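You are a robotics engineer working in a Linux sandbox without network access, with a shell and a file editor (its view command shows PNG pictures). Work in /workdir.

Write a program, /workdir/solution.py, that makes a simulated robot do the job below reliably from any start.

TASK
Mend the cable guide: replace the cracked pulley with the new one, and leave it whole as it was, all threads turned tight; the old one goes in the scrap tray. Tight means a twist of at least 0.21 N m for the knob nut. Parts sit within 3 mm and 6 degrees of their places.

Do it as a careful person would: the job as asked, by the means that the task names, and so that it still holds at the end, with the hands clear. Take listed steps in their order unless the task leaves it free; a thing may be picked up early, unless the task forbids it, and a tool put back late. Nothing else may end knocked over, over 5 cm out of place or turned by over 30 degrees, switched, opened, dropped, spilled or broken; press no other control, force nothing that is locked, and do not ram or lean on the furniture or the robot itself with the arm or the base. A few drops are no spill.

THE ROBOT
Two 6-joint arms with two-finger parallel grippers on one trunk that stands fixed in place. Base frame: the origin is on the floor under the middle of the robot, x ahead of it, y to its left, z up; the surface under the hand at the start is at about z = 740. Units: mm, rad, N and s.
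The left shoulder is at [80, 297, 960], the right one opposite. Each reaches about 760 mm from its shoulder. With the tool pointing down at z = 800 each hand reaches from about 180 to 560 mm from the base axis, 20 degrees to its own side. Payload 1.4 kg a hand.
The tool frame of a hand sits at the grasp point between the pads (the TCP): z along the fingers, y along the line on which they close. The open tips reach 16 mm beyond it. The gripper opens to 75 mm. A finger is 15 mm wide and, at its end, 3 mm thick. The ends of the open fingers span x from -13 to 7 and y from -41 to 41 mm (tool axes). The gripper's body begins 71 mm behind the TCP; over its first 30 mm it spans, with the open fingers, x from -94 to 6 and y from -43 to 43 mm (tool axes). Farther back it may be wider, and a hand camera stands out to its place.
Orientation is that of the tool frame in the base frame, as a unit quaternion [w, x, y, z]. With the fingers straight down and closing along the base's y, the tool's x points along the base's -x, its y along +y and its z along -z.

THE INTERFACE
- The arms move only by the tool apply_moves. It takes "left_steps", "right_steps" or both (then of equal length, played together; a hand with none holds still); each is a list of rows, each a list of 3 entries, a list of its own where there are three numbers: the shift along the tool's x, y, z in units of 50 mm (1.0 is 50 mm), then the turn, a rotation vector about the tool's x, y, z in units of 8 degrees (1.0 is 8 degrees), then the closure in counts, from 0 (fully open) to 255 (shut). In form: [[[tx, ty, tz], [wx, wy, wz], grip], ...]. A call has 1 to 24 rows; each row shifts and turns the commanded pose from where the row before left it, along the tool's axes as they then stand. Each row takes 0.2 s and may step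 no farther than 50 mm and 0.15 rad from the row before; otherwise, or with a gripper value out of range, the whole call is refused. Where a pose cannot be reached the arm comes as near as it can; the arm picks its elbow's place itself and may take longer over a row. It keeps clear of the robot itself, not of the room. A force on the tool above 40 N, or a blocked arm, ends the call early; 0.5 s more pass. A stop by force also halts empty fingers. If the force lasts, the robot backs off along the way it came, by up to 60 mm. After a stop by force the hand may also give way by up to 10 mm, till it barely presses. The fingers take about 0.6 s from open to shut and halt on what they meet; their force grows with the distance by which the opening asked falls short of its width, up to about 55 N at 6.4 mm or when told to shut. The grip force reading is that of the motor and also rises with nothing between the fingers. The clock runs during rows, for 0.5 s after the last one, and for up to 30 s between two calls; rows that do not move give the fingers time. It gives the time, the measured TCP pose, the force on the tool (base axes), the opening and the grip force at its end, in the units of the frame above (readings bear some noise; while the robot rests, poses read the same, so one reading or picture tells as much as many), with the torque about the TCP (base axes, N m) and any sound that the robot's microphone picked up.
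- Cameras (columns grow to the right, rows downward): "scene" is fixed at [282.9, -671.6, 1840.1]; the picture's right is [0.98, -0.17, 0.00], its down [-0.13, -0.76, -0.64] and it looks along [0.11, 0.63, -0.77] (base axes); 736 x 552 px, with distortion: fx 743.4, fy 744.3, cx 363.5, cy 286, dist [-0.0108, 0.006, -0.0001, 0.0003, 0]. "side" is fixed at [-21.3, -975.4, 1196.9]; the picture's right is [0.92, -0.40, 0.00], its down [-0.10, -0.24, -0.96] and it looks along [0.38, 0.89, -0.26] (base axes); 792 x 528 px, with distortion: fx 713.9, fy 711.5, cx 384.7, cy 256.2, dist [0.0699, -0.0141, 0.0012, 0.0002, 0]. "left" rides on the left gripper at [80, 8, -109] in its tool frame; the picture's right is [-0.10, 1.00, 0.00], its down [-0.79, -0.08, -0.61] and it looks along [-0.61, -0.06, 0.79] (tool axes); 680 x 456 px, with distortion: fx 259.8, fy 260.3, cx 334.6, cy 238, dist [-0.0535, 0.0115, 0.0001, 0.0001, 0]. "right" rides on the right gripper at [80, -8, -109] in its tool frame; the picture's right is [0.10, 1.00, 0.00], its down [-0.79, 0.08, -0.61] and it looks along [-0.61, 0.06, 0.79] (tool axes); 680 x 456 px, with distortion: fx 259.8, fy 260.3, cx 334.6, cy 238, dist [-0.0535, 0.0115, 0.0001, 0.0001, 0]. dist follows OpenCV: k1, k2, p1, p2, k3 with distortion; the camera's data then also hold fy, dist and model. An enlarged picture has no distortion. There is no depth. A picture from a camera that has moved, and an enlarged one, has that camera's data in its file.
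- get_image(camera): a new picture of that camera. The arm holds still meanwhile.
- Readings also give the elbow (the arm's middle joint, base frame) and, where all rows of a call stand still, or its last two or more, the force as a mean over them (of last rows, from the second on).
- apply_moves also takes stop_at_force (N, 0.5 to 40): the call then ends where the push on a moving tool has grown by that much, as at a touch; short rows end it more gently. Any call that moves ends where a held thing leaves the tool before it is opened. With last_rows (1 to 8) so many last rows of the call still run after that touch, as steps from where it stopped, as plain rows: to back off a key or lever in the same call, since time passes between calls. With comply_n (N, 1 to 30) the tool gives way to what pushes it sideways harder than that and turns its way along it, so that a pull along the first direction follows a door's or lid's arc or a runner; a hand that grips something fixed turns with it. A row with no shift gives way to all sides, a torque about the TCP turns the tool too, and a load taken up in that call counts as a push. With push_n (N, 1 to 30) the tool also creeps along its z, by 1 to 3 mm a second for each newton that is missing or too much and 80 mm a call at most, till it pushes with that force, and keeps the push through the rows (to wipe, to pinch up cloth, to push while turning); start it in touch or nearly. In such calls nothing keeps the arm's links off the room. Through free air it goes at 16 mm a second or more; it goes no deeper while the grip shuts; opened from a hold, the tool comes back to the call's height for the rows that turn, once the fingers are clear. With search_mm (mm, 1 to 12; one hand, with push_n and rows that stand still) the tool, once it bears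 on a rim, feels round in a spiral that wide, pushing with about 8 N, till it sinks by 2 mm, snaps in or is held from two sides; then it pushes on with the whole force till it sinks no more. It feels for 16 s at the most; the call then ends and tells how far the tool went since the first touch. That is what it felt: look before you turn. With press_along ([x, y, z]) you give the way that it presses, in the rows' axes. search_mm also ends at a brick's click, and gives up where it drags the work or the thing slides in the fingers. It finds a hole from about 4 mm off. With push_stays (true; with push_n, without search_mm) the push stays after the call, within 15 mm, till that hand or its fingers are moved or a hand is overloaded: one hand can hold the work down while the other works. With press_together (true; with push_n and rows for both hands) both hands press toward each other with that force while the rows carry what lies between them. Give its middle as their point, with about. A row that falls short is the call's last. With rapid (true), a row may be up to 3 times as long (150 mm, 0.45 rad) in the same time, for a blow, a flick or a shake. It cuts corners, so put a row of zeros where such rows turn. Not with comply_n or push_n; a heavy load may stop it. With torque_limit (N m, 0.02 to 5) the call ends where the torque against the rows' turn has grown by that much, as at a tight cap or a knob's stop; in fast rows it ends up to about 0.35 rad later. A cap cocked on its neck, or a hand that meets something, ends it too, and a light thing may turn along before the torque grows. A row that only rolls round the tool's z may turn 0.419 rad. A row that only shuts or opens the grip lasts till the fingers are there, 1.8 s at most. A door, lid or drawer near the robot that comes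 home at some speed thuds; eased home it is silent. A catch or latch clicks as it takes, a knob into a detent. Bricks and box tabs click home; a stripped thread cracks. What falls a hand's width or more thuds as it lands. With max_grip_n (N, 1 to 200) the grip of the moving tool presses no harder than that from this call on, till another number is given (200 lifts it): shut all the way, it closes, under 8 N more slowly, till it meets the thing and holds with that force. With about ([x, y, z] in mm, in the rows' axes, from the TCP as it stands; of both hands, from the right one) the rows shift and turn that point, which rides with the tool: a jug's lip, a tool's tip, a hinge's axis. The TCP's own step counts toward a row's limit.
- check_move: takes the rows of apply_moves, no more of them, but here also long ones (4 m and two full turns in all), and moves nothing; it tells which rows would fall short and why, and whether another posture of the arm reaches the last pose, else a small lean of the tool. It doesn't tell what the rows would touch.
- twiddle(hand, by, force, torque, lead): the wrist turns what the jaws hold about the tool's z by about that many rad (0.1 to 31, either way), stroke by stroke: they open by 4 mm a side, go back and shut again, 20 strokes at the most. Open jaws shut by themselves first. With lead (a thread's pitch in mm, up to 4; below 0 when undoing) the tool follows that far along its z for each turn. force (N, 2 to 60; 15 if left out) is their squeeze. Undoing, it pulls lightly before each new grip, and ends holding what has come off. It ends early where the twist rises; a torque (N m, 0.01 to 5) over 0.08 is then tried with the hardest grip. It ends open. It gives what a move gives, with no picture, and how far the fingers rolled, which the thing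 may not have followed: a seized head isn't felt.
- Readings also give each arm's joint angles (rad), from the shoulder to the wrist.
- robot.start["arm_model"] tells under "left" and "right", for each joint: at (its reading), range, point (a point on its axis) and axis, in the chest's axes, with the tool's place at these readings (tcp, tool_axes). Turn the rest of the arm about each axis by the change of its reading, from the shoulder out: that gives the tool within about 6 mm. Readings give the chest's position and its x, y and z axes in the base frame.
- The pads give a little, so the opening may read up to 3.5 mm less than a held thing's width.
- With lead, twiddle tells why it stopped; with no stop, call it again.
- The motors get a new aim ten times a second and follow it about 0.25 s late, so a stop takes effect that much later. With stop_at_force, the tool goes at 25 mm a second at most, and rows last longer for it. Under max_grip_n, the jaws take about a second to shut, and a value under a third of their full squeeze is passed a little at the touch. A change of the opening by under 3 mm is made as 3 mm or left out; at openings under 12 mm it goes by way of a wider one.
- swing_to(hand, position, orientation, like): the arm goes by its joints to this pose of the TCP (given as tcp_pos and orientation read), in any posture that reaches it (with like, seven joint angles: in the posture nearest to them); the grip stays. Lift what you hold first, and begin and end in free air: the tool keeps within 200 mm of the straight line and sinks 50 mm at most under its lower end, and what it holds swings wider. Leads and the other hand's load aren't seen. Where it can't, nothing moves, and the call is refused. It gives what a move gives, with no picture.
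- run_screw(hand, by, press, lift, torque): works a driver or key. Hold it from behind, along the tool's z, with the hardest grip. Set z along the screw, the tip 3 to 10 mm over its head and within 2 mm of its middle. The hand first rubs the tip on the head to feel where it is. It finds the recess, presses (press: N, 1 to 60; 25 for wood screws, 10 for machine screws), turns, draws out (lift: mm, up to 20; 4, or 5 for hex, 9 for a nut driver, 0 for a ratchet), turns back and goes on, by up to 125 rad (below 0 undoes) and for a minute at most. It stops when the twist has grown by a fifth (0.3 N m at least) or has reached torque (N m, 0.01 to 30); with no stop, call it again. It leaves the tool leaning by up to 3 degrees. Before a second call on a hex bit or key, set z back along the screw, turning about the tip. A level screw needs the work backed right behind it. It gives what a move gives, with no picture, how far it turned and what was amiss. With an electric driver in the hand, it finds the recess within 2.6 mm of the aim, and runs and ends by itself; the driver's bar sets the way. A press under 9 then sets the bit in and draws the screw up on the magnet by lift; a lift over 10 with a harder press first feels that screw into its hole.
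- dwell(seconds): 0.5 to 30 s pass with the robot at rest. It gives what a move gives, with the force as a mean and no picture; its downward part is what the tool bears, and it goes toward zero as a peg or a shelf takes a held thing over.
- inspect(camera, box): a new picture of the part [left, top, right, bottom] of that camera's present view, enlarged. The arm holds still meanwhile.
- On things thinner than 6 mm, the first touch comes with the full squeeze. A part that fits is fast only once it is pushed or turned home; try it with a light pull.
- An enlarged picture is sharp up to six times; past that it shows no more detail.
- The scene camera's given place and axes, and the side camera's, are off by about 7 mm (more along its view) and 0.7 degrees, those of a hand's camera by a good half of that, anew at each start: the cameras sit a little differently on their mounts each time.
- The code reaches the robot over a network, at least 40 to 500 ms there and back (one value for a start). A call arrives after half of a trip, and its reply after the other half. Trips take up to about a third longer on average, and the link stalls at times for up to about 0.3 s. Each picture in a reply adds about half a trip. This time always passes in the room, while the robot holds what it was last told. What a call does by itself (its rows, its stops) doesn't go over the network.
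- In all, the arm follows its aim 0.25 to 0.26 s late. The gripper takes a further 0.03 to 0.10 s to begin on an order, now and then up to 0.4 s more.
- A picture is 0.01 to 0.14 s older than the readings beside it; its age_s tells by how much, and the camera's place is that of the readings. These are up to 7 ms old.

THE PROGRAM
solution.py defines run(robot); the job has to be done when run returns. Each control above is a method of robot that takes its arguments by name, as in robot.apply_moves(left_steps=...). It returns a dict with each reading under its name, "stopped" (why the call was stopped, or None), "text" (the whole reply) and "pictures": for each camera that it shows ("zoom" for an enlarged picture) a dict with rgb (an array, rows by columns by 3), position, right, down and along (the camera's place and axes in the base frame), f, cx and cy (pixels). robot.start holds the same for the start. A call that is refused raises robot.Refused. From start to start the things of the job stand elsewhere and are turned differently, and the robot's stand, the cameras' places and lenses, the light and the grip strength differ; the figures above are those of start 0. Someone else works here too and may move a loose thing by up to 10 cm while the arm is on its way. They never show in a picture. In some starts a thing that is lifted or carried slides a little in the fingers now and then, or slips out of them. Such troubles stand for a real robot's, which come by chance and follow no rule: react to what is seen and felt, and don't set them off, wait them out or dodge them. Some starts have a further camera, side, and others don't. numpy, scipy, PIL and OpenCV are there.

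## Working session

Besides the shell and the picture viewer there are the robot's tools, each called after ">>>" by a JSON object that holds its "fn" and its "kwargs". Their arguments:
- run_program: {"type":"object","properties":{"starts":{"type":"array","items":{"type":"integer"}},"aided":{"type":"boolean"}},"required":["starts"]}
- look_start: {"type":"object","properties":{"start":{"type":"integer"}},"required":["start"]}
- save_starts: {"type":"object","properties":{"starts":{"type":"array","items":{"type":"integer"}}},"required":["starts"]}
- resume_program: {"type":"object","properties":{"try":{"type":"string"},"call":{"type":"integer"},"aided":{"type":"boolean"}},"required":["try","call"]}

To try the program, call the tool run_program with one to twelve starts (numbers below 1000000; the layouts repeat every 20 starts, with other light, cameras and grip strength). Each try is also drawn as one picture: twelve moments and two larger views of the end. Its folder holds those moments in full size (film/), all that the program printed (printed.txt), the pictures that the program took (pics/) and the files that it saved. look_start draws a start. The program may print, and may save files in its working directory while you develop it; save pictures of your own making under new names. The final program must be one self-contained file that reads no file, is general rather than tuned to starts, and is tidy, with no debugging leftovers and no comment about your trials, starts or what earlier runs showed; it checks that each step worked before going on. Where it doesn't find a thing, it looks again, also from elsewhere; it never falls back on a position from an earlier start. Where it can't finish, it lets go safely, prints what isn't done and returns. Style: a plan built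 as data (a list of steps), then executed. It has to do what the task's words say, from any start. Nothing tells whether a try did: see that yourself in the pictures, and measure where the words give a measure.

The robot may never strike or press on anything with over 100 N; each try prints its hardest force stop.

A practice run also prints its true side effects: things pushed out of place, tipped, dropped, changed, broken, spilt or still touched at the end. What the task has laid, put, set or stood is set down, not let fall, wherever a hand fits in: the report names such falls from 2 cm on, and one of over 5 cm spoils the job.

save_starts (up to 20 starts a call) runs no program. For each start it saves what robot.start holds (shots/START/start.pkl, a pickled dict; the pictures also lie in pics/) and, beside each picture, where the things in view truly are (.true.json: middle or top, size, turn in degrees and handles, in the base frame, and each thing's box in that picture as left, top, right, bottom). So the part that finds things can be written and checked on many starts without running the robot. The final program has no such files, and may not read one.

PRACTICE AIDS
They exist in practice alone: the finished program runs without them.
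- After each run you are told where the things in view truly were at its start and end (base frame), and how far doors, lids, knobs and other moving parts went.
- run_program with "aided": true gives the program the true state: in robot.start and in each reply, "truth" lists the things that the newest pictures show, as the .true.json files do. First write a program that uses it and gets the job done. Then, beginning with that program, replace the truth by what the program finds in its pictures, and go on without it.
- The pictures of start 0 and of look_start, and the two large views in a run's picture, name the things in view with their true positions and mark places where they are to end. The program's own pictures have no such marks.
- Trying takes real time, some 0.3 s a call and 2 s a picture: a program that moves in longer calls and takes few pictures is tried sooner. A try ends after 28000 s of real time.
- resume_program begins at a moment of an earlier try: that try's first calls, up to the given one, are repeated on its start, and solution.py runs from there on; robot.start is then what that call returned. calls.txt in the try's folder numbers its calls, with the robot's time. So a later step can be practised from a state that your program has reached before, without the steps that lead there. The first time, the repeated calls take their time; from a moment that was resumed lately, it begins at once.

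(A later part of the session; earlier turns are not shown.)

View /workdir/pics/a.png

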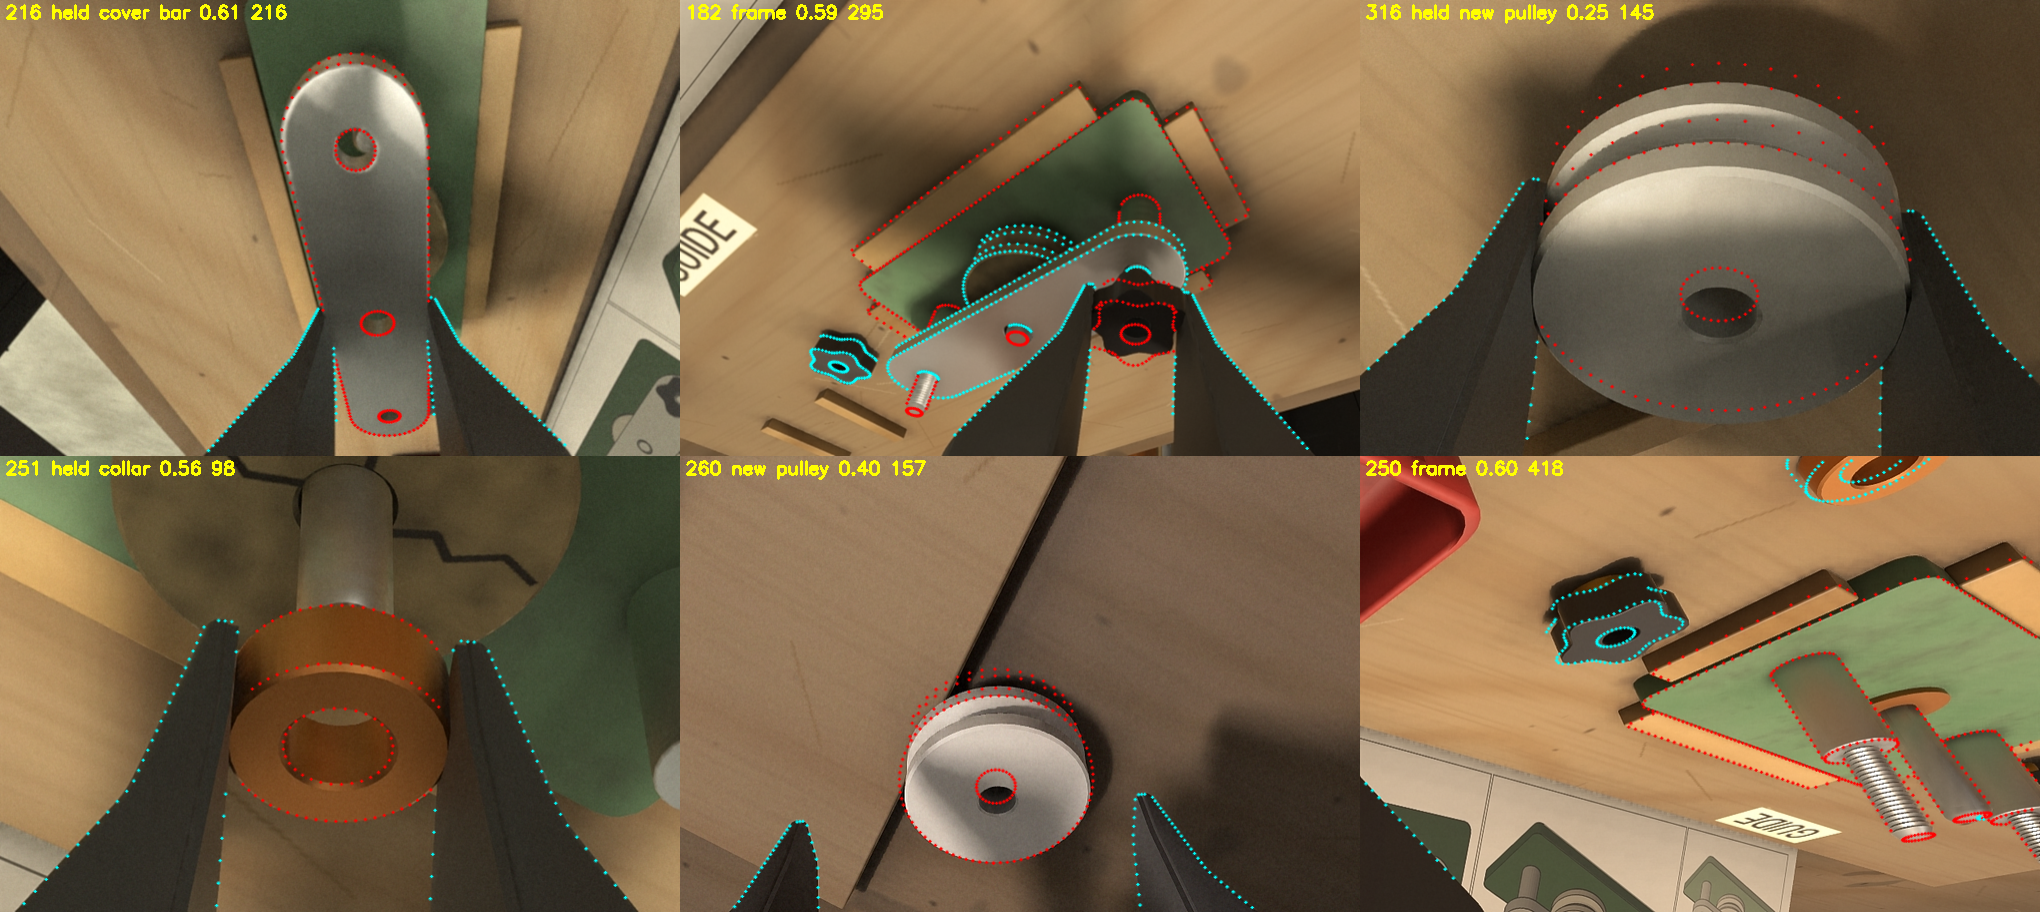

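```bash
cd /workdir/dev; wc -l *.py; cat geom.py vision.py
```

```text
    19 an1.py
   273 arm.py
   222 arm_old.py
     8 build.py
    31 cal.py
   319 cell.py
    17 dbg.py
    55 devmain.py
    81 geom.py
   413 job.py
    38 kin.py
    14 mont.py
    31 ov.py
    73 shapes.py
    53 t1.py
    30 t10.py
    30 t2.py
    46 t3.py
    39 t4.py
    31 t5.py
    20 t6.py
    37 t7.py
     8 t8.py
    12 t9.py
   359 vision.py
    37 x1.py
    47 x2.py
    51 x3.py
    56 x4.py
  2450 total
import math
from collections import namedtuple

import cv2
import numpy as np
from scipy.spatial.transform import Rotation

# ---------------------------------------------------------------- geometry

DEG = math.pi / 180
UP = np.array([0.0, 0.0, 1.0])


def rot(vector):
    return cv2.Rodrigues(np.asarray(vector, float))[0]


def rotvec(matrix):
    return Rotation.from_matrix(matrix).as_rotvec()


def nearest_rotation(matrix):
    return Rotation.from_matrix(matrix).as_matrix()


def pose(position=(0, 0, 0), axes=None):
    out = np.eye(4)
    out[:3, 3] = position
    if axes is not None:
        out[:3, :3] = axes
    return out


def flat(x, y, z, yaw=0.0):
    """An upright pose."""
    return pose((x, y, z), rot(UP * yaw))


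def inv(T):
    return pose(-T[:3, :3].T @ T[:3, 3], T[:3, :3].T)


def apply(T, points):
    return np.asarray(points, float) @ T[:3, :3].T + T[:3, 3]


def shifted(T, offset):
    return pose(T[:3, 3] + offset, T[:3, :3])


def yaw_of(T):
    return math.atan2(T[1, 0] - T[0, 1], T[0, 0] + T[1, 1])


def heading_of(tool):
    """The yaw of a tool that points down."""
    return math.atan2(-tool[0, 1], tool[1, 1])


def tilt_of(T):
    return math.acos(np.clip(T[2, 2], -1, 1))


def wrap(angle, period=2 * math.pi):
    return (angle + period / 2) % period - period / 2


def norm(vector):
    return float(np.linalg.norm(vector))


def turn_between(a, b):
    """The shortest rotation that takes direction a to direction b."""
    axis = np.cross(a, b)
    return rot(axis / (norm(axis) + 1e-12) * math.atan2(norm(axis), a @ b))


def downward(yaw=0.0, lean=0.0):
    """Tool axes, fingers down; a positive lean tips the wrist over to the camera's side."""
    return rot(UP * yaw) @ np.diag([-1.0, 1.0, -1.0]) @ rot((0, -lean, 0))

from geom import *  # DEV

# ---------------------------------------------------------------- shapes

ANY, GREEN, RED = 0, 1, 2  # the kind of contrast that an edge is known by


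def box_outline(half_x, half_y, radius, step):
    """Points and outward normals round a box with rounded corners (a disc, if all are equal)."""
    points, normals = [], []
    core = np.array([half_x - radius, half_y - radius])
    for quarter, sign in enumerate([(1, 1), (-1, 1), (-1, -1), (1, -1)]):
        corner = core * sign
        count = max(int(round(radius * math.pi / 2 / step)), 4 if radius > 1 else 0)
        for angle in (quarter + (np.arange(count) + 0.5) / max(count, 1)) * math.pi / 2:
            normals.append((math.cos(angle), math.sin(angle)))
            points.append(corner + radius * np.array(normals[-1]))
        angle = (quarter + 1) * math.pi / 2
        out = np.array([math.cos(angle), math.sin(angle)])
        length = 2 * core[quarter % 2]
        count = int(round(length / step))
        for run in (np.arange(count) + 0.5) / max(count, 1) * length:
            normals.append(out)
            points.append(corner + radius * out + run * np.array([-out[1], out[0]]))
    return np.array(points), np.array(normals)


def circle(radius, step=1.5):
    return box_outline(radius, radius, radius, step)


def star_outline(harmonics, count=60):
    """Points and outward normals round a five-lobed knob, one lobe along x."""
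    angle = np.arange(count) * 2 * math.pi / count
    radius = sum(a * np.cos(5 * k * angle) for k, a in enumerate(harmonics))
    slope = sum(-5 * k * a * np.sin(5 * k * angle) for k, a in enumerate(harmonics))
    out = np.c_[np.cos(angle), np.sin(angle)]
    normals = out - (slope / radius)[:, None] * np.c_[-out[:, 1], out[:, 0]]
    return out * radius[:, None], normals / np.linalg.norm(normals, axis=1)[:, None]


class Shape:
    """A part as a camera sees it: rims, upright round walls, and blocks that hide things."""

    def __init__(self):
        self.points = np.zeros((0, 3))
        self.tangents = np.zeros((0, 3))
        self.normals = np.zeros((0, 3))
        self.facing = np.zeros((0, 3))
        self.kinds = np.zeros(0, int)
        self.walls = []
        self.blocks = []
        self.fringe = 0.0  # how far the part may stand out beyond its blocks

    def rim(self, outline, z, at=(0, 0), side=0, kind=ANY):
        """A level edge; with side = 1 (or -1) it shows only where its outer (inner) wall does."""
        points, normals = outline
        count = len(points)
        normals = np.c_[normals, np.zeros(count)]
        self.points = np.r_[self.points, np.c_[points + at, np.full(count, z)]]
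        self.tangents = np.r_[self.tangents, np.cross(UP, normals)]
        self.normals = np.r_[self.normals, normals]
        self.facing = np.r_[self.facing, normals * side if side else np.tile(UP, (count, 1))]
        self.kinds = np.r_[self.kinds, np.full(count, kind)]
        return self

    def block(self, half_x, half_y, radius, low, high, at=(0, 0)):
        self.blocks.append((np.array(at, float), np.array([half_x, half_y]) - radius, radius, low, high))
        return self

    def pillar(self, radius, low, high, at=(0, 0)):
        self.walls.append((np.array(at, float), radius, np.arange(low + 1, high - 0.5, 2.0)))
        return self.block(radius, radius, radius, low, high, at)

    def edges(self, eye):
        """The edge points that face an eye at this place: points, tangents, normals, kinds."""
        sight = eye - self.points
        shown = (self.facing * sight).sum(1) > 0.12 * np.linalg.norm(sight, axis=1)
        parts = [(self.points[shown], self.tangents[shown], self.normals[shown], self.kinds[shown])]
        for at, radius, heights in self.walls:
            way = eye[:2] - at
            if norm(way) < radius + 0.15 * eye[2]:
                continue
            for sign in (1, -1):
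                angle = math.atan2(way[1], way[0]) + sign * math.acos(radius / norm(way))
                out = np.tile([math.cos(angle), math.sin(angle), 0], (len(heights), 1))
                parts.append((out * radius + np.r_[at, 0] + heights[:, None] * UP,
                              out * 0 + UP, out, np.full(len(heights), ANY)))
        return [np.concatenate(column) for column in zip(*parts)]

    def hides(self, points, eye, margin):
        """Which points lie behind this shape, grown by the margin, as seen from the eye."""
        hidden = np.zeros(len(points), bool)
        margin += self.fringe * (margin > 0)
        sight = eye - points
        run = sight[:, :2] / np.maximum(sight[:, 2:], 1e-3)
        for at, core, radius, low, high in self.blocks:
            near = np.maximum(low - points[:, 2], 0.3)
            far = high - points[:, 2]
            start = points[:, :2] - at
            if core.any():
                rises = near[:, None] + (far - near)[:, None] * np.linspace(0, 1, 5)
            else:
                closest = -(start * run).sum(1) / ((run * run).sum(1) + 1e-9)
                rises = np.clip(closest, near, np.maximum(near, far))[:, None]
            place = np.abs(start[:, None] + rises[:, :, None] * run[:, None]) - core
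            outside = np.linalg.norm(np.maximum(place, 0), axis=2) + np.minimum(place.max(2), 0)
            hidden |= (far > near) & (outside.min(1) < radius + margin)
        return hidden

    def distance(self, points, floor=None):
        """How far each point is from this shape; with a floor, as seen from above what rises over it."""
        nearest = np.full(len(points), np.inf)
        for at, core, radius, low, high in self.blocks:
            place = np.abs(points[:, :2] - at) - core
            across = np.linalg.norm(np.maximum(place, 0), axis=1) + np.minimum(place.max(1), 0)
            if floor is None:
                above = np.maximum(low - points[:, 2], points[:, 2] - high)
            else:
                above = -np.inf if high > floor else np.inf
            nearest = np.minimum(nearest, np.maximum(across - radius - self.fringe, above))
        return nearest


class Fingers:
    """The two fingers at an opening, in the tool's axes, as the hand's camera sees them."""

    OUTER = np.array([[7.0, 3.05, 15.3], [7.5, 7.25, -11.5], [7.5, 23.2, -50.0]])
    INNER = np.array([[7.0, 0.0, 16.0], [-4.1, 0.0, 16.0], [-17.3, 0.0, 1.0], [-24.5, 0.0, -8.5]])
    TIP = np.array([[7.0, 0.3, 16.0], [7.0, 2.2, 16.0]])

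    def __init__(self, gap):
        self.gap = gap

    def edges(self, eye):
        points, tangents = [], []
        for line, step in ((self.OUTER, 1.5), (self.INNER, 2.0), (self.TIP, 0.5)):
            for a, b in zip(line, line[1:]):
                count = int(norm(b - a) / step)
                for sign in (1, -1):
                    mirror = np.array([1, sign, 1])
                    along = (np.arange(count)[:, None] + 0.5) / count
                    points.append((a + along * (b - a) + (0, self.gap / 2, 0)) * mirror)
                    tangents.append(np.tile((b - a) / norm(b - a) * mirror, (count, 1)))
        points, tangents = np.concatenate(points), np.concatenate(tangents)
        return points, tangents, np.cross(tangents, eye - points) / 150, np.full(len(points), ANY)

    def hides(self, points, eye, margin):
        if margin < 0:
            return np.zeros(len(points), bool)
        margin += 0.8
        sight = points - eye
        front = eye + sight * ((7 - eye[0]) / np.minimum(sight[:, :1], -1e-3))
        beyond = np.abs(front[:, 1]) - self.gap / 2
        thickness = np.interp(-front[:, 2], -self.OUTER[:, 2], self.OUTER[:, 1])
        by_front = (front[:, 2] < 16 + margin) & (beyond > -margin) & (beyond < thickness + margin)
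        wall = np.sign(sight[:, 1:2]) * self.gap / 2
        side = eye + sight * ((wall - eye[1]) / (sight[:, 1:2] + 1e-9))
        depth = np.minimum(16, 20.5 + 1.1 * side[:, 0])
        by_side = (np.abs(points[:, 1]) > self.gap / 2 - margin) & (side[:, 0] < 7) \
            & (side[:, 2] < depth + 3 * margin)
        return (points[:, 0] < 7 + margin) & (by_front | by_side | (front[:, 2] < -57))


# ---------------------------------------------------------------- pictures

class View:
    """A picture without distortion, with the camera's pose as the robot reads it."""

    def __init__(self, picture):
        rgb = np.ascontiguousarray(picture["rgb"])
        self.f = float(picture["f"])
        self.centre = np.array([picture["cx"], picture["cy"]], float)
        self.usable = np.ones(rgb.shape[:2], np.uint8)
        if "dist" in picture:
            given = np.array([[self.f, 0, self.centre[0]],
                              [0, picture.get("fy", self.f), self.centre[1]], [0, 0, 1]])
            wanted = given.copy()
            wanted[1, 1] = self.f
            lens = np.array(picture["dist"], float)
            rgb = cv2.undistort(rgb, given, lens, None, wanted)
            self.usable = cv2.undistort(self.usable, given, lens, None, wanted)
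        self.rgb = rgb
        self.smooth = cv2.GaussianBlur(rgb.astype(np.float32), (0, 0), 0.7)
        axes = np.array([picture["right"], picture["down"], picture["along"]]).T
        self.pose = pose(picture["position"], nearest_rotation(axes))

    def project(self, points):
        """Pixels of points given in the camera's axes."""
        return self.centre + self.f * points[..., :2] / np.maximum(points[..., 2:], 1.0)

    def box_round(self, points, margin):
        """A box of the picture's own proportions round points given in the camera's axes."""
        size = np.array(self.usable.shape[::-1], float)
        pixels = np.clip(self.project(points), 0, size)
        low, high = pixels.min(0) - margin, pixels.max(0) + margin
        half = size / 2 * np.clip(((high - low) / size).max(), 1 / 6, 1)
        middle = np.clip((low + high) / 2, half, size - half)
        return [int(value) for value in np.r_[middle - half, middle + half]]

    def shows(self, pixels, border=3):
        height, width = self.usable.shape
        column, row = np.rint(np.clip(pixels, -1e4, 1e4)).astype(int).T
        inside = (column >= border) & (row >= border) & (column < width - border) & (row < height - border)
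        return inside & (self.usable[np.clip(row, 0, height - 1), np.clip(column, 0, width - 1)] > 0)

    def sample(self, pixels):
        pixels = pixels.astype(np.float32)
        return cv2.remap(self.smooth, pixels[..., 0], pixels[..., 1], cv2.INTER_LINEAR,
                         borderMode=cv2.BORDER_REPLICATE)


def visible_edges(view, shape, T, others=()):
    """The shape's edge points in sight at pose T (camera axes): points, pixels, normals, kinds."""
    eye = inv(T)[:3, 3]
    points, tangents, normals, kinds = shape.edges(eye)
    seen = apply(T, points)
    pixels = view.project(seen)
    keep = view.shows(pixels) & (seen[:, 2] > 20) & ~shape.hides(points, eye, -0.05)
    for other, place in others:
        back = inv(place)
        keep &= ~other.hides(apply(back, seen), back[:3, 3], 0.7)
    along = view.project(apply(T, points + 0.1 * tangents)) - pixels
    across = np.c_[along[:, 1], -along[:, 0]] / (np.linalg.norm(along, axis=1)[:, None] + 1e-9)
    outward = view.project(apply(T, points + 0.1 * normals)) - pixels
    across *= np.where((across * outward).sum(1) < 0, -1, 1)[:, None]
    return points[keep], pixels[keep], across[keep], kinds[keep]


def tint(colours, kind):
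    red, green, blue = np.moveaxis(colours, -1, 0)
    return ((green - red) if kind == GREEN else (red - green)) / (red + green + 16)


def edge_candidates(view, pixels, across, kinds, reach):
    """For each point, the offsets of the strongest edges across it, and their strengths (0 to 1)."""
    steps = np.arange(-reach - 2, reach + 3)
    line = pixels[:, None] + steps[None, :, None] * across[:, None]
    along = np.c_[-across[:, 1], across[:, 0]][:, None]
    colours = sum(view.sample(line + shift * along) for shift in (-1.2, 0, 1.2)) / 3
    change = np.linalg.norm(colours[:, 2:] - colours[:, :-2], axis=2)
    contrast = change / (np.linalg.norm(colours[:, 1:-1], axis=2) + 40)
    fit = np.ones_like(contrast)
    for kind in (GREEN, RED):
        chosen = kinds == kind
        shade = cv2.blur(tint(colours, kind), (3, 1))[chosen]
        padded = np.pad(shade, ((0, 0), (1, 1)), "edge")
        fit[chosen] = np.clip((padded[:, :-4] - padded[:, 4:]) / 0.05, 0.15, 1.5)
    before, here, after = change[:, :-2], change[:, 1:-1], change[:, 2:]
    peak = (here > before) & (here >= after)
    offsets = steps[2:-2] + 0.5 * (before - after) / np.minimum(before - 2 * here + after, -1e-6)
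    strength = peak * (fit * contrast ** 2 / (contrast ** 2 + 0.06 ** 2))[:, 1:-1]
    best = np.argsort(-strength, axis=1)[:, :5]
    return np.take_along_axis(offsets, best, 1), np.take_along_axis(strength, best, 1)


Fit = namedtuple("Fit", "pose score count covariance")


def fit_shape(view, shape, guess, spread, others=(), reach=8, start=None):
    """Fits a shape's edges to a picture.

    Poses are in camera axes; spread holds the guess's six uncertainties (mm, rad, the shape's
    own axes). The score is the share of the edge points in sight that found an edge.
    """
    T = (guess if start is None else start).copy()
    prior = np.diag(1 / np.asarray(spread, float) ** 2)
    for span, widths in ((reach, (reach / 2, reach / 2, reach / 3, reach / 4)),
                         (max(reach // 2, 4), (2.0, 1.5, 1.2)), (3, (1.0, 0.8, 0.8))):
        points, pixels, across, kinds = visible_edges(view, shape, T, others)
        count = len(points)
        if count < 10:
            return Fit(T, 0.0, count, np.linalg.inv(prior))
        offsets, strengths = edge_candidates(view, pixels, across, kinds, span)
        for width in widths:
            seen = apply(T, points)
            misses = offsets - ((view.project(seen) - pixels) * across).sum(1)[:, None]
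            likely = strengths * np.exp(-0.5 * (misses / width) ** 2)
            total = likely.sum(1)
            target = (likely * misses).sum(1) / (total + 1e-9)
            weight = total / (total + 0.15) / (2 * width) ** 2
            slope = np.c_[across, -(across * seen[:, :2]).sum(1) / seen[:, 2]] * (view.f / seen[:, 2:])
            slope = slope @ T[:3, :3]
            J = np.c_[slope, np.cross(points, slope)]
            away = inv(T) @ guess
            covariance = np.linalg.inv(J.T @ (J * weight[:, None]) + prior)
            step = covariance @ (J.T @ (weight * target) + prior @ np.r_[away[:3, 3], rotvec(away[:3, :3])])
            T = T @ pose(step[:3], rot(step[3:]))
    return Fit(T, float(np.minimum(likely.max(1), 1).mean()), count, covariance)


def merit(fit):
    return fit.score * fit.count ** 0.3


def best_fit(view, shape, guess, spread, others=(), tries=8, enough=0.8, middle=0.0):
    """fit_shape from several starts, each scattered about the best so far."""
    random = np.random.default_rng(1)
    best = fit_shape(view, shape, guess, spread, others)
    scatter = np.minimum(spread, (1.5, 1.5, 2.0, 0.03, 0.03, 0.1 if spread[5] > 0.2 else 0.02))
    lift = pose(UP * middle)
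    for attempt in range(tries):
        if attempt >= tries // 3 and best.score > enough:
            break
        step = random.normal(size=6) * scatter
        start = best.pose @ lift @ pose(step[:3], rot(step[3:])) @ inv(lift)
        best = max(best, fit_shape(view, shape, guess, spread, others, start=start), key=merit)
    return best


def find_outline(view, plane, outline, radius, yaws=(0.0,), kind=ANY, others=(), count=4):
    """Where a flat outline lies in a plane (its pose in camera axes), within a radius of its origin.

    Gives the best few places as (score, x, y, yaw).
    """
    points, normals = outline
    size = float(np.linalg.norm(points, axis=1).max())
    cell = max(0.8, size / 45, radius / 220)
    half = int((radius + size) / cell) + 3
    line = np.arange(-half, half + 1) * cell
    grid = np.stack([*np.meshgrid(line, line), np.zeros((len(line), len(line)))], -1)
    seen = apply(plane, grid)
    pixels = view.project(seen)
    valid = view.shows(pixels.reshape(-1, 2)).reshape(grid.shape[:2]) & (seen[..., 2] > 20)
    coarse = seen[::3, ::3]
    for other, place in others:
        back = inv(place)
        hidden = other.hides(apply(back, coarse.reshape(-1, 3)), back[:3, 3], 1.0).reshape(coarse.shape[:2])
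        valid &= ~np.kron(hidden, np.ones((3, 3), bool))[:len(line), :len(line)]
    colours = cv2.GaussianBlur(view.sample(pixels), (0, 0), 1.0)
    layers = np.log(colours + 25) if kind == ANY else 3 * tint(colours, kind)[..., None]
    dx, dy = (cv2.Sobel(layers, cv2.CV_32F, *order, scale=1 / 8).reshape(layers.shape) for order in ((1, 0), (0, 1)))
    energy = (dx * dx + dy * dy).sum(2) + 0.03 ** 2
    if kind == ANY:
        field = [(dx * dx - dy * dy).sum(2) / energy, (2 * dx * dy).sum(2) / energy]
    else:
        field = [-dx[..., 0] / np.sqrt(energy), -dy[..., 0] / np.sqrt(energy)]
    field = [cv2.GaussianBlur((layer * valid).astype(np.float32), (0, 0), 0.8) for layer in field]
    reach = int(size / cell) + 2
    scores = []
    for yaw in yaws:
        turn = rot(UP * yaw)[:2, :2]
        column, row = (np.rint(points @ turn.T / cell).astype(int) + reach).T
        angle = (np.arctan2(normals[:, 1], normals[:, 0]) + yaw) * (2 if kind == ANY else 1)
        total = 0
        for layer, wave in zip(field, (np.cos(angle), np.sin(angle))):
            template = np.zeros((2 * reach + 1,) * 2, np.float32)
            np.add.at(template, (row, column), wave / len(points))
            total = total + cv2.filter2D(layer, -1, template, borderType=cv2.BORDER_CONSTANT)
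        scores.append(total)
    which, score = np.argmax(scores, 0), np.max(scores, 0)
    score[np.hypot(grid[..., 0], grid[..., 1]) > radius] = -1
    places = []
    while len(places) < count and score.max() > 0.08:
        row, column = np.unravel_index(score.argmax(), score.shape)
        places.append((float(score[row, column]), line[column], line[row], yaws[which[row, column]]))
        score[np.hypot(grid[..., 0] - line[column], grid[..., 1] - line[row]) < max(4, size / 5)] = -1
    return places
```

```bash
cd /workdir/dev; cat shapes.py arm.py
```

```text
from vision import *  # DEV

# ---------------------------------------------------------------- the parts' sizes (mm)

BOARD_Z = 753.0  # the parts board's top, near enough: the cameras measure from the guide itself
STUD_Y = 56.0
STUD_TOP = 64.0
AXLE_TOP = 48.3
PLATE = box_outline(38, 80, 7, 2.5)
STAR = star_outline((13.9, 1.9))
BAR_OUTLINE = box_outline(17, 73, 17, 2.5)
TRAY_RIM = box_outline(55, 60, 9, 3.0)


def frame_shape():
    shape = Shape().rim(PLATE, 7.5, kind=GREEN).block(37.9, 79.9, 7, 0, 7.5)
    for sign in (1, -1):
        stud = (0, sign * STUD_Y)
        shape.pillar(8, 8, 38, stud).rim(circle(8), 8, stud, 1).rim(circle(7.8), 38, stud)
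        shape.pillar(4, 38, STUD_TOP - 1.5, stud).rim(circle(3.0, 0.7), STUD_TOP, stud)
        for half, at in (((6, 64), (sign * 44.5, 0)), ((24.5, 6), (0, sign * 86.5))):
            points, normals = box_outline(*half, 0, 4.0)
            outer = normals @ at > -1
            shape.rim((points[outer], normals[outer]), 6.1, at).block(*half, 0, 0, 6, at)
    return shape.pillar(5, 10, AXLE_TOP - 1.5).rim(circle(3.9, 0.7), AXLE_TOP)


def nut_shape():
    shape = Shape().rim(STAR, 15.6).rim(STAR, 6.2, side=1).rim(circle(4.5, 1.0), 15.9)
    shape.fringe = 4.5
    return shape.block(11.5, 11.5, 11.5, 6.5, 15.5).block(4, 4, 4, 0, 6)


def bar_shape():
    shape = Shape().rim(BAR_OUTLINE, 7.4).rim(BAR_OUTLINE, 0.6, side=1)
    for y, radius in ((-STUD_Y, 4.6), (0, 5.5), (STUD_Y, 4.6)):
        shape.rim(circle(radius, 1.0), 8, (0, y))
    return shape.block(16.9, 72.9, 16.9, 0.6, 7.4)


def collar_shape():
    shape = Shape().rim(circle(11, 1.0), 8.5).rim(circle(11, 1.0), 0.5, side=1)
    return shape.rim(circle(5.3, 1.0), 8.6).pillar(11, 0.5, 8.5)


def pulley_shape():
    shape = Shape().rim(circle(26, 2.0), 17.3).rim(circle(5.25, 1.0), 17.4)
    for z in (12.9, 5.3, 1.0):
        shape.rim(circle(26, 3.5), z, side=1)
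    return shape.block(25.9, 25.9, 25.9, 13, 17.3).block(25.9, 25.9, 25.9, 1, 5.3).block(20, 20, 20, 5, 13)


def fixtures_shape():
    """What stands round the guide: the board's edge, its two rails and the leaning leaflet."""
    shape = Shape().block(135, 350, 0, -13, -6, (-30, 0))
    for y in (185, 255):
        shape.block(31, 5, 0, 0, 8, (-32, y))
    for top in range(0, 260, 15):
        shape.block(100, 235, 0, -13, top, (213 + 0.72 * top, 0))
    return shape


FRAME, FIXTURES = frame_shape(), fixtures_shape()
TRAY = Shape().rim(TRAY_RIM, 30, kind=RED).block(55, 60, 9, 0, 30)
SHOULDERS = Shape().block(105, 440, 0, 600, 855, (60, 0))  # the robot's own beam, in the base frame

# outline: of the top face; width: between the fingers; tip: the fingertips' height over the part's
# foot; period: the turn that leaves it looking the same (0 for any); peg: the top of what it goes on
Kind = namedtuple("Kind", "shape outline height width tip period peg")
NUT = Kind(nut_shape(), STAR, 16.0, 28.5, 3.5, 72 * DEG, STUD_TOP)
BAR = Kind(bar_shape(), BAR_OUTLINE, 8.0, 34.0, 1.0, 180 * DEG, STUD_TOP)
COLLAR = Kind(collar_shape(), circle(11), 9.0, 22.0, 1.2, 0.0, AXLE_TOP)
PULLEY = Kind(pulley_shape(), circle(26), 18.0, 52.0, 1.5, 0.0, AXLE_TOP)
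from shapes import *  # DEV

# ---------------------------------------------------------------- the arms

class Trouble(Exception):
    """A step cannot go on."""


def gap_between(T, target):
    return np.r_[target[:3, 3] - T[:3, 3], rotvec(target[:3, :3] @ T[:3, :3].T)]


def between(a, b, share):
    step = gap_between(a, b) * share
    return pose(a[:3, 3] + step[:3], rot(step[3:]) @ a[:3, :3])


class Chain:
    """An arm's kinematics, from the robot's own model of it."""

    MOVING = [0, 1, 3, 4, 5, 6]

    def __init__(self, start, side):
        model = start["arm_model"][side]
        chest = np.array(start["chest position"])
        self.rest, self.limits, points, axes = (
            np.array(model[key], float)[self.MOVING] for key in ("at", "range", "point", "axis"))
        self.points = points + chest
        self.axes = axes / np.linalg.norm(axes, axis=1)[:, None]
        self.tool = pose(model["tcp"] + chest, nearest_rotation(np.array(model["tool_axes"]).T))

    def forward(self, q):
        """The tool's pose and the Jacobian."""
        R, t = np.eye(3), np.zeros(3)
        axes, points = np.zeros((6, 3)), np.zeros((6, 3))
        for j in range(6):
            axes[j], points[j] = R @ self.axes[j], R @ self.points[j] + t
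            R = R @ rot(self.axes[j] * (q[j] - self.rest[j]))
            t = points[j] - R @ self.points[j]
        T = pose(t, R) @ self.tool
        return T, np.r_[np.cross(axes, T[:3, 3] - points).T, axes.T]

    def inverse(self, target, seed=None):
        """Joint angles for a pose, or None."""
        q = np.array(self.rest if seed is None else seed, float)
        weights = np.array([1, 1, 1, 200, 200, 200.0])
        for _ in range(30):
            T, J = self.forward(q)
            miss = gap_between(T, target) * weights
            if norm(miss) < 0.01:
                return q
            J = J * weights[:, None]
            step = np.linalg.solve(J.T @ J + np.eye(6) * min(200, 4 * norm(miss)), J.T @ miss)
            q = np.clip(q + step * min(1, 0.5 / np.abs(step).max()), *self.limits.T)
        return None

    def adjust(self, change, pivot):
        """Takes in a change of the joints' zeros, of the base's pose (about a pivot) and of the tool's."""
        turn = rot(change[9:12])
        base = pose(pivot + change[6:9] - turn @ pivot, turn)
        self.rest = self.rest - change[:6]
        self.points, self.axes = apply(base, self.points), self.axes @ turn.T
        self.tool = base @ self.tool @ pose(change[12:15], rot(change[15:]))


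class Arm:
    """One arm. Its joints stick, so each is aimed past its goal by a lag that is learnt on the way.

    Poses are true ones: they come from a model of the arm that a Kalman filter keeps fitted to
    what the hand's camera sees.
    """

    ROW_S = 0.2
    TRAIL_S = np.array([0.05, 0.05, 0.05, 0.2, 0.25, 0.25])
    PLAY = np.array([2.8, 1.3, 1.0, 1.8, 1.6, 0.0]) / 1000
    DOUBT = np.repeat([0.03, 0.03, 12.0, 0.03, 4.0, 0.02], 3)
    DRIFT = np.r_[0.0015, np.full(5, 0.0004), np.repeat([0.35, 0.0012, 0.05, 0.0002], 3)]
    SIGHT = np.repeat([0.15, 0.0015], 3)

    def __init__(self, robot, side):
        self.robot, self.side = robot, side
        self.nominal, self.model = Chain(robot.start, side), Chain(robot.start, side)
        self.doubt = np.diag(self.DOUBT ** 2)
        self.lag_middle = np.array([0, 0, -0.010, 0.003, 0, 0])
        self.lag_half = np.array([0.011, 0.027, 0.014, 0.018, 0.016, 0.012])
        self.closure = 0
        self.q = self.nominal.rest.copy()
        self.take(robot.start)
        self.aim = self.q.copy()
        self.camera = View(robot.start["pictures"][side])
        self.nominal_mount = inv(self.nominal.tool) @ self.camera.pose
        self.mount = self.nominal_mount.copy()
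        self.load = None
        self.calibrated = False
        self.resting = False

    def take(self, reply):
        side = self.side
        w, x, y, z = reply[side + "_orientation"]
        read = pose(reply[side + "_tcp_pos"], Rotation.from_quat([x, y, z, w]).as_matrix())
        self.motors = np.array(reply[side + "_joint angles"])[Chain.MOVING]
        self.take_pose(read)
        self.gap = reply[side + "_finger_gap"]
        self.force = np.array(reply[side + "_ft_force"])
        self.torque = np.array(reply[side + "_wrist_torque"])
        self.reply = reply  # DBG

    def take_pose(self, read):
        solved = self.nominal.inverse(read, self.motors)
        self.motors = self.motors if solved is None else solved
        self.q = np.clip(self.q, self.motors - self.PLAY, self.motors + self.PLAY)

    @property
    def pose(self):
        return self.model.forward(self.q)[0]

    @property
    def eye(self):
        return self.pose @ self.mount

    def bearing(self, place):
        """The direction from the arm's foot to a place."""
        return math.atan2(*(place - self.nominal.points[0])[1::-1])

    def distance(self, place):
        return norm((place - self.nominal.points[0])[:2])

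    def correct(self, landmark, fit):
        """Fits the model to a landmark whose pose is known and has been measured in a picture."""
        T, J = self.model.forward(self.q)
        one, none = np.eye(3), np.zeros((3, 3))
        tool, axes = T[:3, :3], landmark[:3, :3]
        lever = np.cross(one, T[:3, 3] - landmark[:3, 3]).T
        H = np.block([[J[:3], one, lever, tool, none], [J[3:], none, one, none, tool]])
        carry = np.block([[axes, lever @ axes], [none, axes]])
        noise = carry @ fit.covariance @ carry.T + np.diag(self.SIGHT ** 2)
        self.doubt += np.diag(self.DRIFT ** 2)
        gain = self.doubt @ H.T @ np.linalg.inv(H @ self.doubt @ H.T + noise)
        miss = gap_between(T, landmark @ inv(fit.pose) @ inv(self.mount))
        self.model.adjust(gain @ miss, landmark[:3, 3])
        self.doubt -= gain @ H @ self.doubt
        note('  look %.2f %d' % fit[1:3], miss[:3].round(1), (miss[3:] / DEG).round(1), np.sqrt(np.diag(noise))[:3].round(1))  # DBG

    def room(self, target):
        """How far (rad) a pose keeps the joints from their limits and the elbow from stretched."""
        q = self.model.inverse(target)
        if q is None:
            return -1.0
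        low, high = self.model.limits.T
        return float(min((q - low).min(), (high - q).min(), q[2] - 0.3))

    def joints_for(self, target, seed):
        q = self.model.inverse(target, seed)
        if q is None:
            raise Trouble(f"the {self.side} arm cannot reach {np.round(target[:3, 3])}")
        return q

    def play(self, aims, closures=None, **options):
        """Sends joint aims as rows; gives why the call stopped, if it did."""
        closures = [self.closure] * len(aims) if closures is None else closures
        longest = 3 if options.get("rapid") else 1
        low, high = self.nominal.limits.T
        last, rows = self.nominal.forward(self.aim)[0], []
        for aim, closure in zip(aims, closures):
            aim = np.clip(aim, low + 0.005, high - 0.005)
            origin, target = last, self.nominal.forward(aim)[0]
            step = gap_between(origin, target)
            pieces = int(max(norm(step[:3]) / 48, norm(step[3:]) / 0.145) / longest) + 1
            for piece in range(1, pieces + 1):
                here = between(origin, target, piece / pieces)
                row = inv(last) @ here
                rows.append([(row[:3, 3] / 50).round(6).tolist(),
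                             (rotvec(row[:3, :3]) / (8 * DEG)).round(6).tolist(), int(closure)])
                last = here
        for first in range(0, len(rows), 24):
            chunk = rows[first:first + 24]
            reply = self.robot.apply_moves(**{self.side + "_steps": chunk}, **options)
            self.take(reply)
            self.closure = chunk[-1][2]
            if reply["stopped"]:
                self.aim = self.motors.copy()
                return reply["stopped"]
        self.aim = aim
        return None

    def aims_along(self, path):
        """Aims that take the joints along a path of joint angles, and the way each last moves."""
        steps = np.diff(np.r_[[self.q], path], axis=0)
        ahead = np.r_[steps[1:], np.zeros((1, 6))]
        moving = np.ptp(np.r_[[self.q], path], axis=0) > 0.0012
        ways = np.sign(steps + 0.5 * ahead) * moving
        aims = path + self.lag_middle + ways * self.lag_half + self.TRAIL_S * (steps + ahead) / 2 / self.ROW_S
        ready = self.q + self.lag_middle + 0.8 * ways[0] * self.lag_half
        rest = path[-1] + self.lag_middle + ways[-1] * self.lag_half
        return [ready, *aims, rest, rest], ways[-1]

    def follow(self, path, learn=True, **options):
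        """Takes the joints along a path; in free air it learns from where they come to rest."""
        for piece in np.array_split(np.array(path), (len(path) - 1) // 20 + 1):
            before = self.q.copy()
            aims, ways = self.aims_along(piece)
            stopped = self.play(aims, **options)
            if stopped:
                return stopped
            self.q = before
            for motors in piece + self.motors - piece[-1]:
                self.q = np.clip(self.q, motors - self.PLAY, motors + self.PLAY)
            if learn:
                short = piece[-1] - self.q
                stuck = np.abs(self.q - before) < 0.001
                short = np.where(stuck, ways * np.maximum(ways * short, 0.003), short) * np.abs(ways)
                self.lag_middle += 0.55 * short
                self.lag_half = np.clip(self.lag_half + 0.25 * ways * np.clip(short, -0.01, 0.01), 0.005, 0.045)
        return None

    def glide(self, *targets, speed=120.0, spin=0.6, **options):
        """Moves the tool along straight lines, at a speed (mm/s) and a rate of turn (rad/s)."""
        here, q, path = self.pose, self.q, []
        for target in targets:
            step = gap_between(here, target)
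            count = int(max(norm(step[:3]) / speed, norm(step[3:]) / spin) / self.ROW_S) + 1
            for k in range(1, count + 1):
                q = self.joints_for(between(here, target, k / count), q)
                path.append(q)
            here = target
        return self.follow(path, **options)

    def sweep(self, start, end):
        """Poses from one to another that roll the wrist the way round that its joint allows."""
        headings = []
        for T in (start, end):
            bearing = self.bearing(T[:3, 3])
            headings.append(bearing + wrap(heading_of(T) - bearing))
        ends = [pose(T[:3, 3], rot(-UP * heading) @ T[:3, :3]) for T, heading in zip((start, end), headings)]
        poses = []
        for share in np.linspace(0, 1, int(abs(headings[1] - headings[0]) / 0.8) + 2)[1:]:
            T = between(*ends, share)
            poses.append(pose(T[:3, 3], rot(UP * np.interp(share, (0, 1), headings)) @ T[:3, :3]))
        return poses

    def settle(self, target, across=0.5, height=1.5, angle=0.8 * DEG, point=(0, 0, 0), tries=6):
        """Creeps on until a point of the tool is in place, by the finest joints that can do it."""
        weights = 1 / np.array([across, across, height, angle, angle, angle])
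        for attempt in range(tries + 1):
            T, J = self.model.forward(self.q)
            miss = gap_between(T @ pose(point), target @ pose(point)) * weights
            there = max(norm(miss[:2]), abs(miss[2]), norm(miss[3:])) < 1
            if there or attempt == tries:
                return there
            J[:3] += np.cross(J[3:].T, T[:3, :3] @ np.asarray(point, float)).T
            J *= weights[:, None]
            for joints in ([3, 4, 5], [0, 3, 4, 5], [0, 2, 3, 4, 5], [0, 1, 2, 3, 4, 5]):
                step = np.zeros(6)
                step[joints] = np.linalg.lstsq(J[:, joints], miss, rcond=None)[0]
                left = miss - J @ step
                if max(2 * norm(left[:2]), abs(left[2]), norm(left[3:])) < 0.8:
                    break
            self.follow([self.q + step])

    def grip(self, gap, **options):
        """Opens or shuts the fingers, with the joints left free to give either way."""
        closure = round(255 * (1 - gap / 75))
        return self.play([self.q + self.lag_middle] * 3, [self.closure, closure, closure], **options)

    def picture(self, points=None, margin=12):
        """A picture from the hand's camera, enlarged round some points if they are given."""
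        if points is None:
            view = View(self.robot.get_image(camera=self.side)["pictures"][self.side])
        else:
            box = self.camera.box_round(apply(inv(self.eye), points), margin)
            view = View(self.robot.inspect(camera=self.side, box=box)["pictures"]["zoom"])
        self.take_pose(view.pose @ inv(self.nominal_mount))
        return view
```

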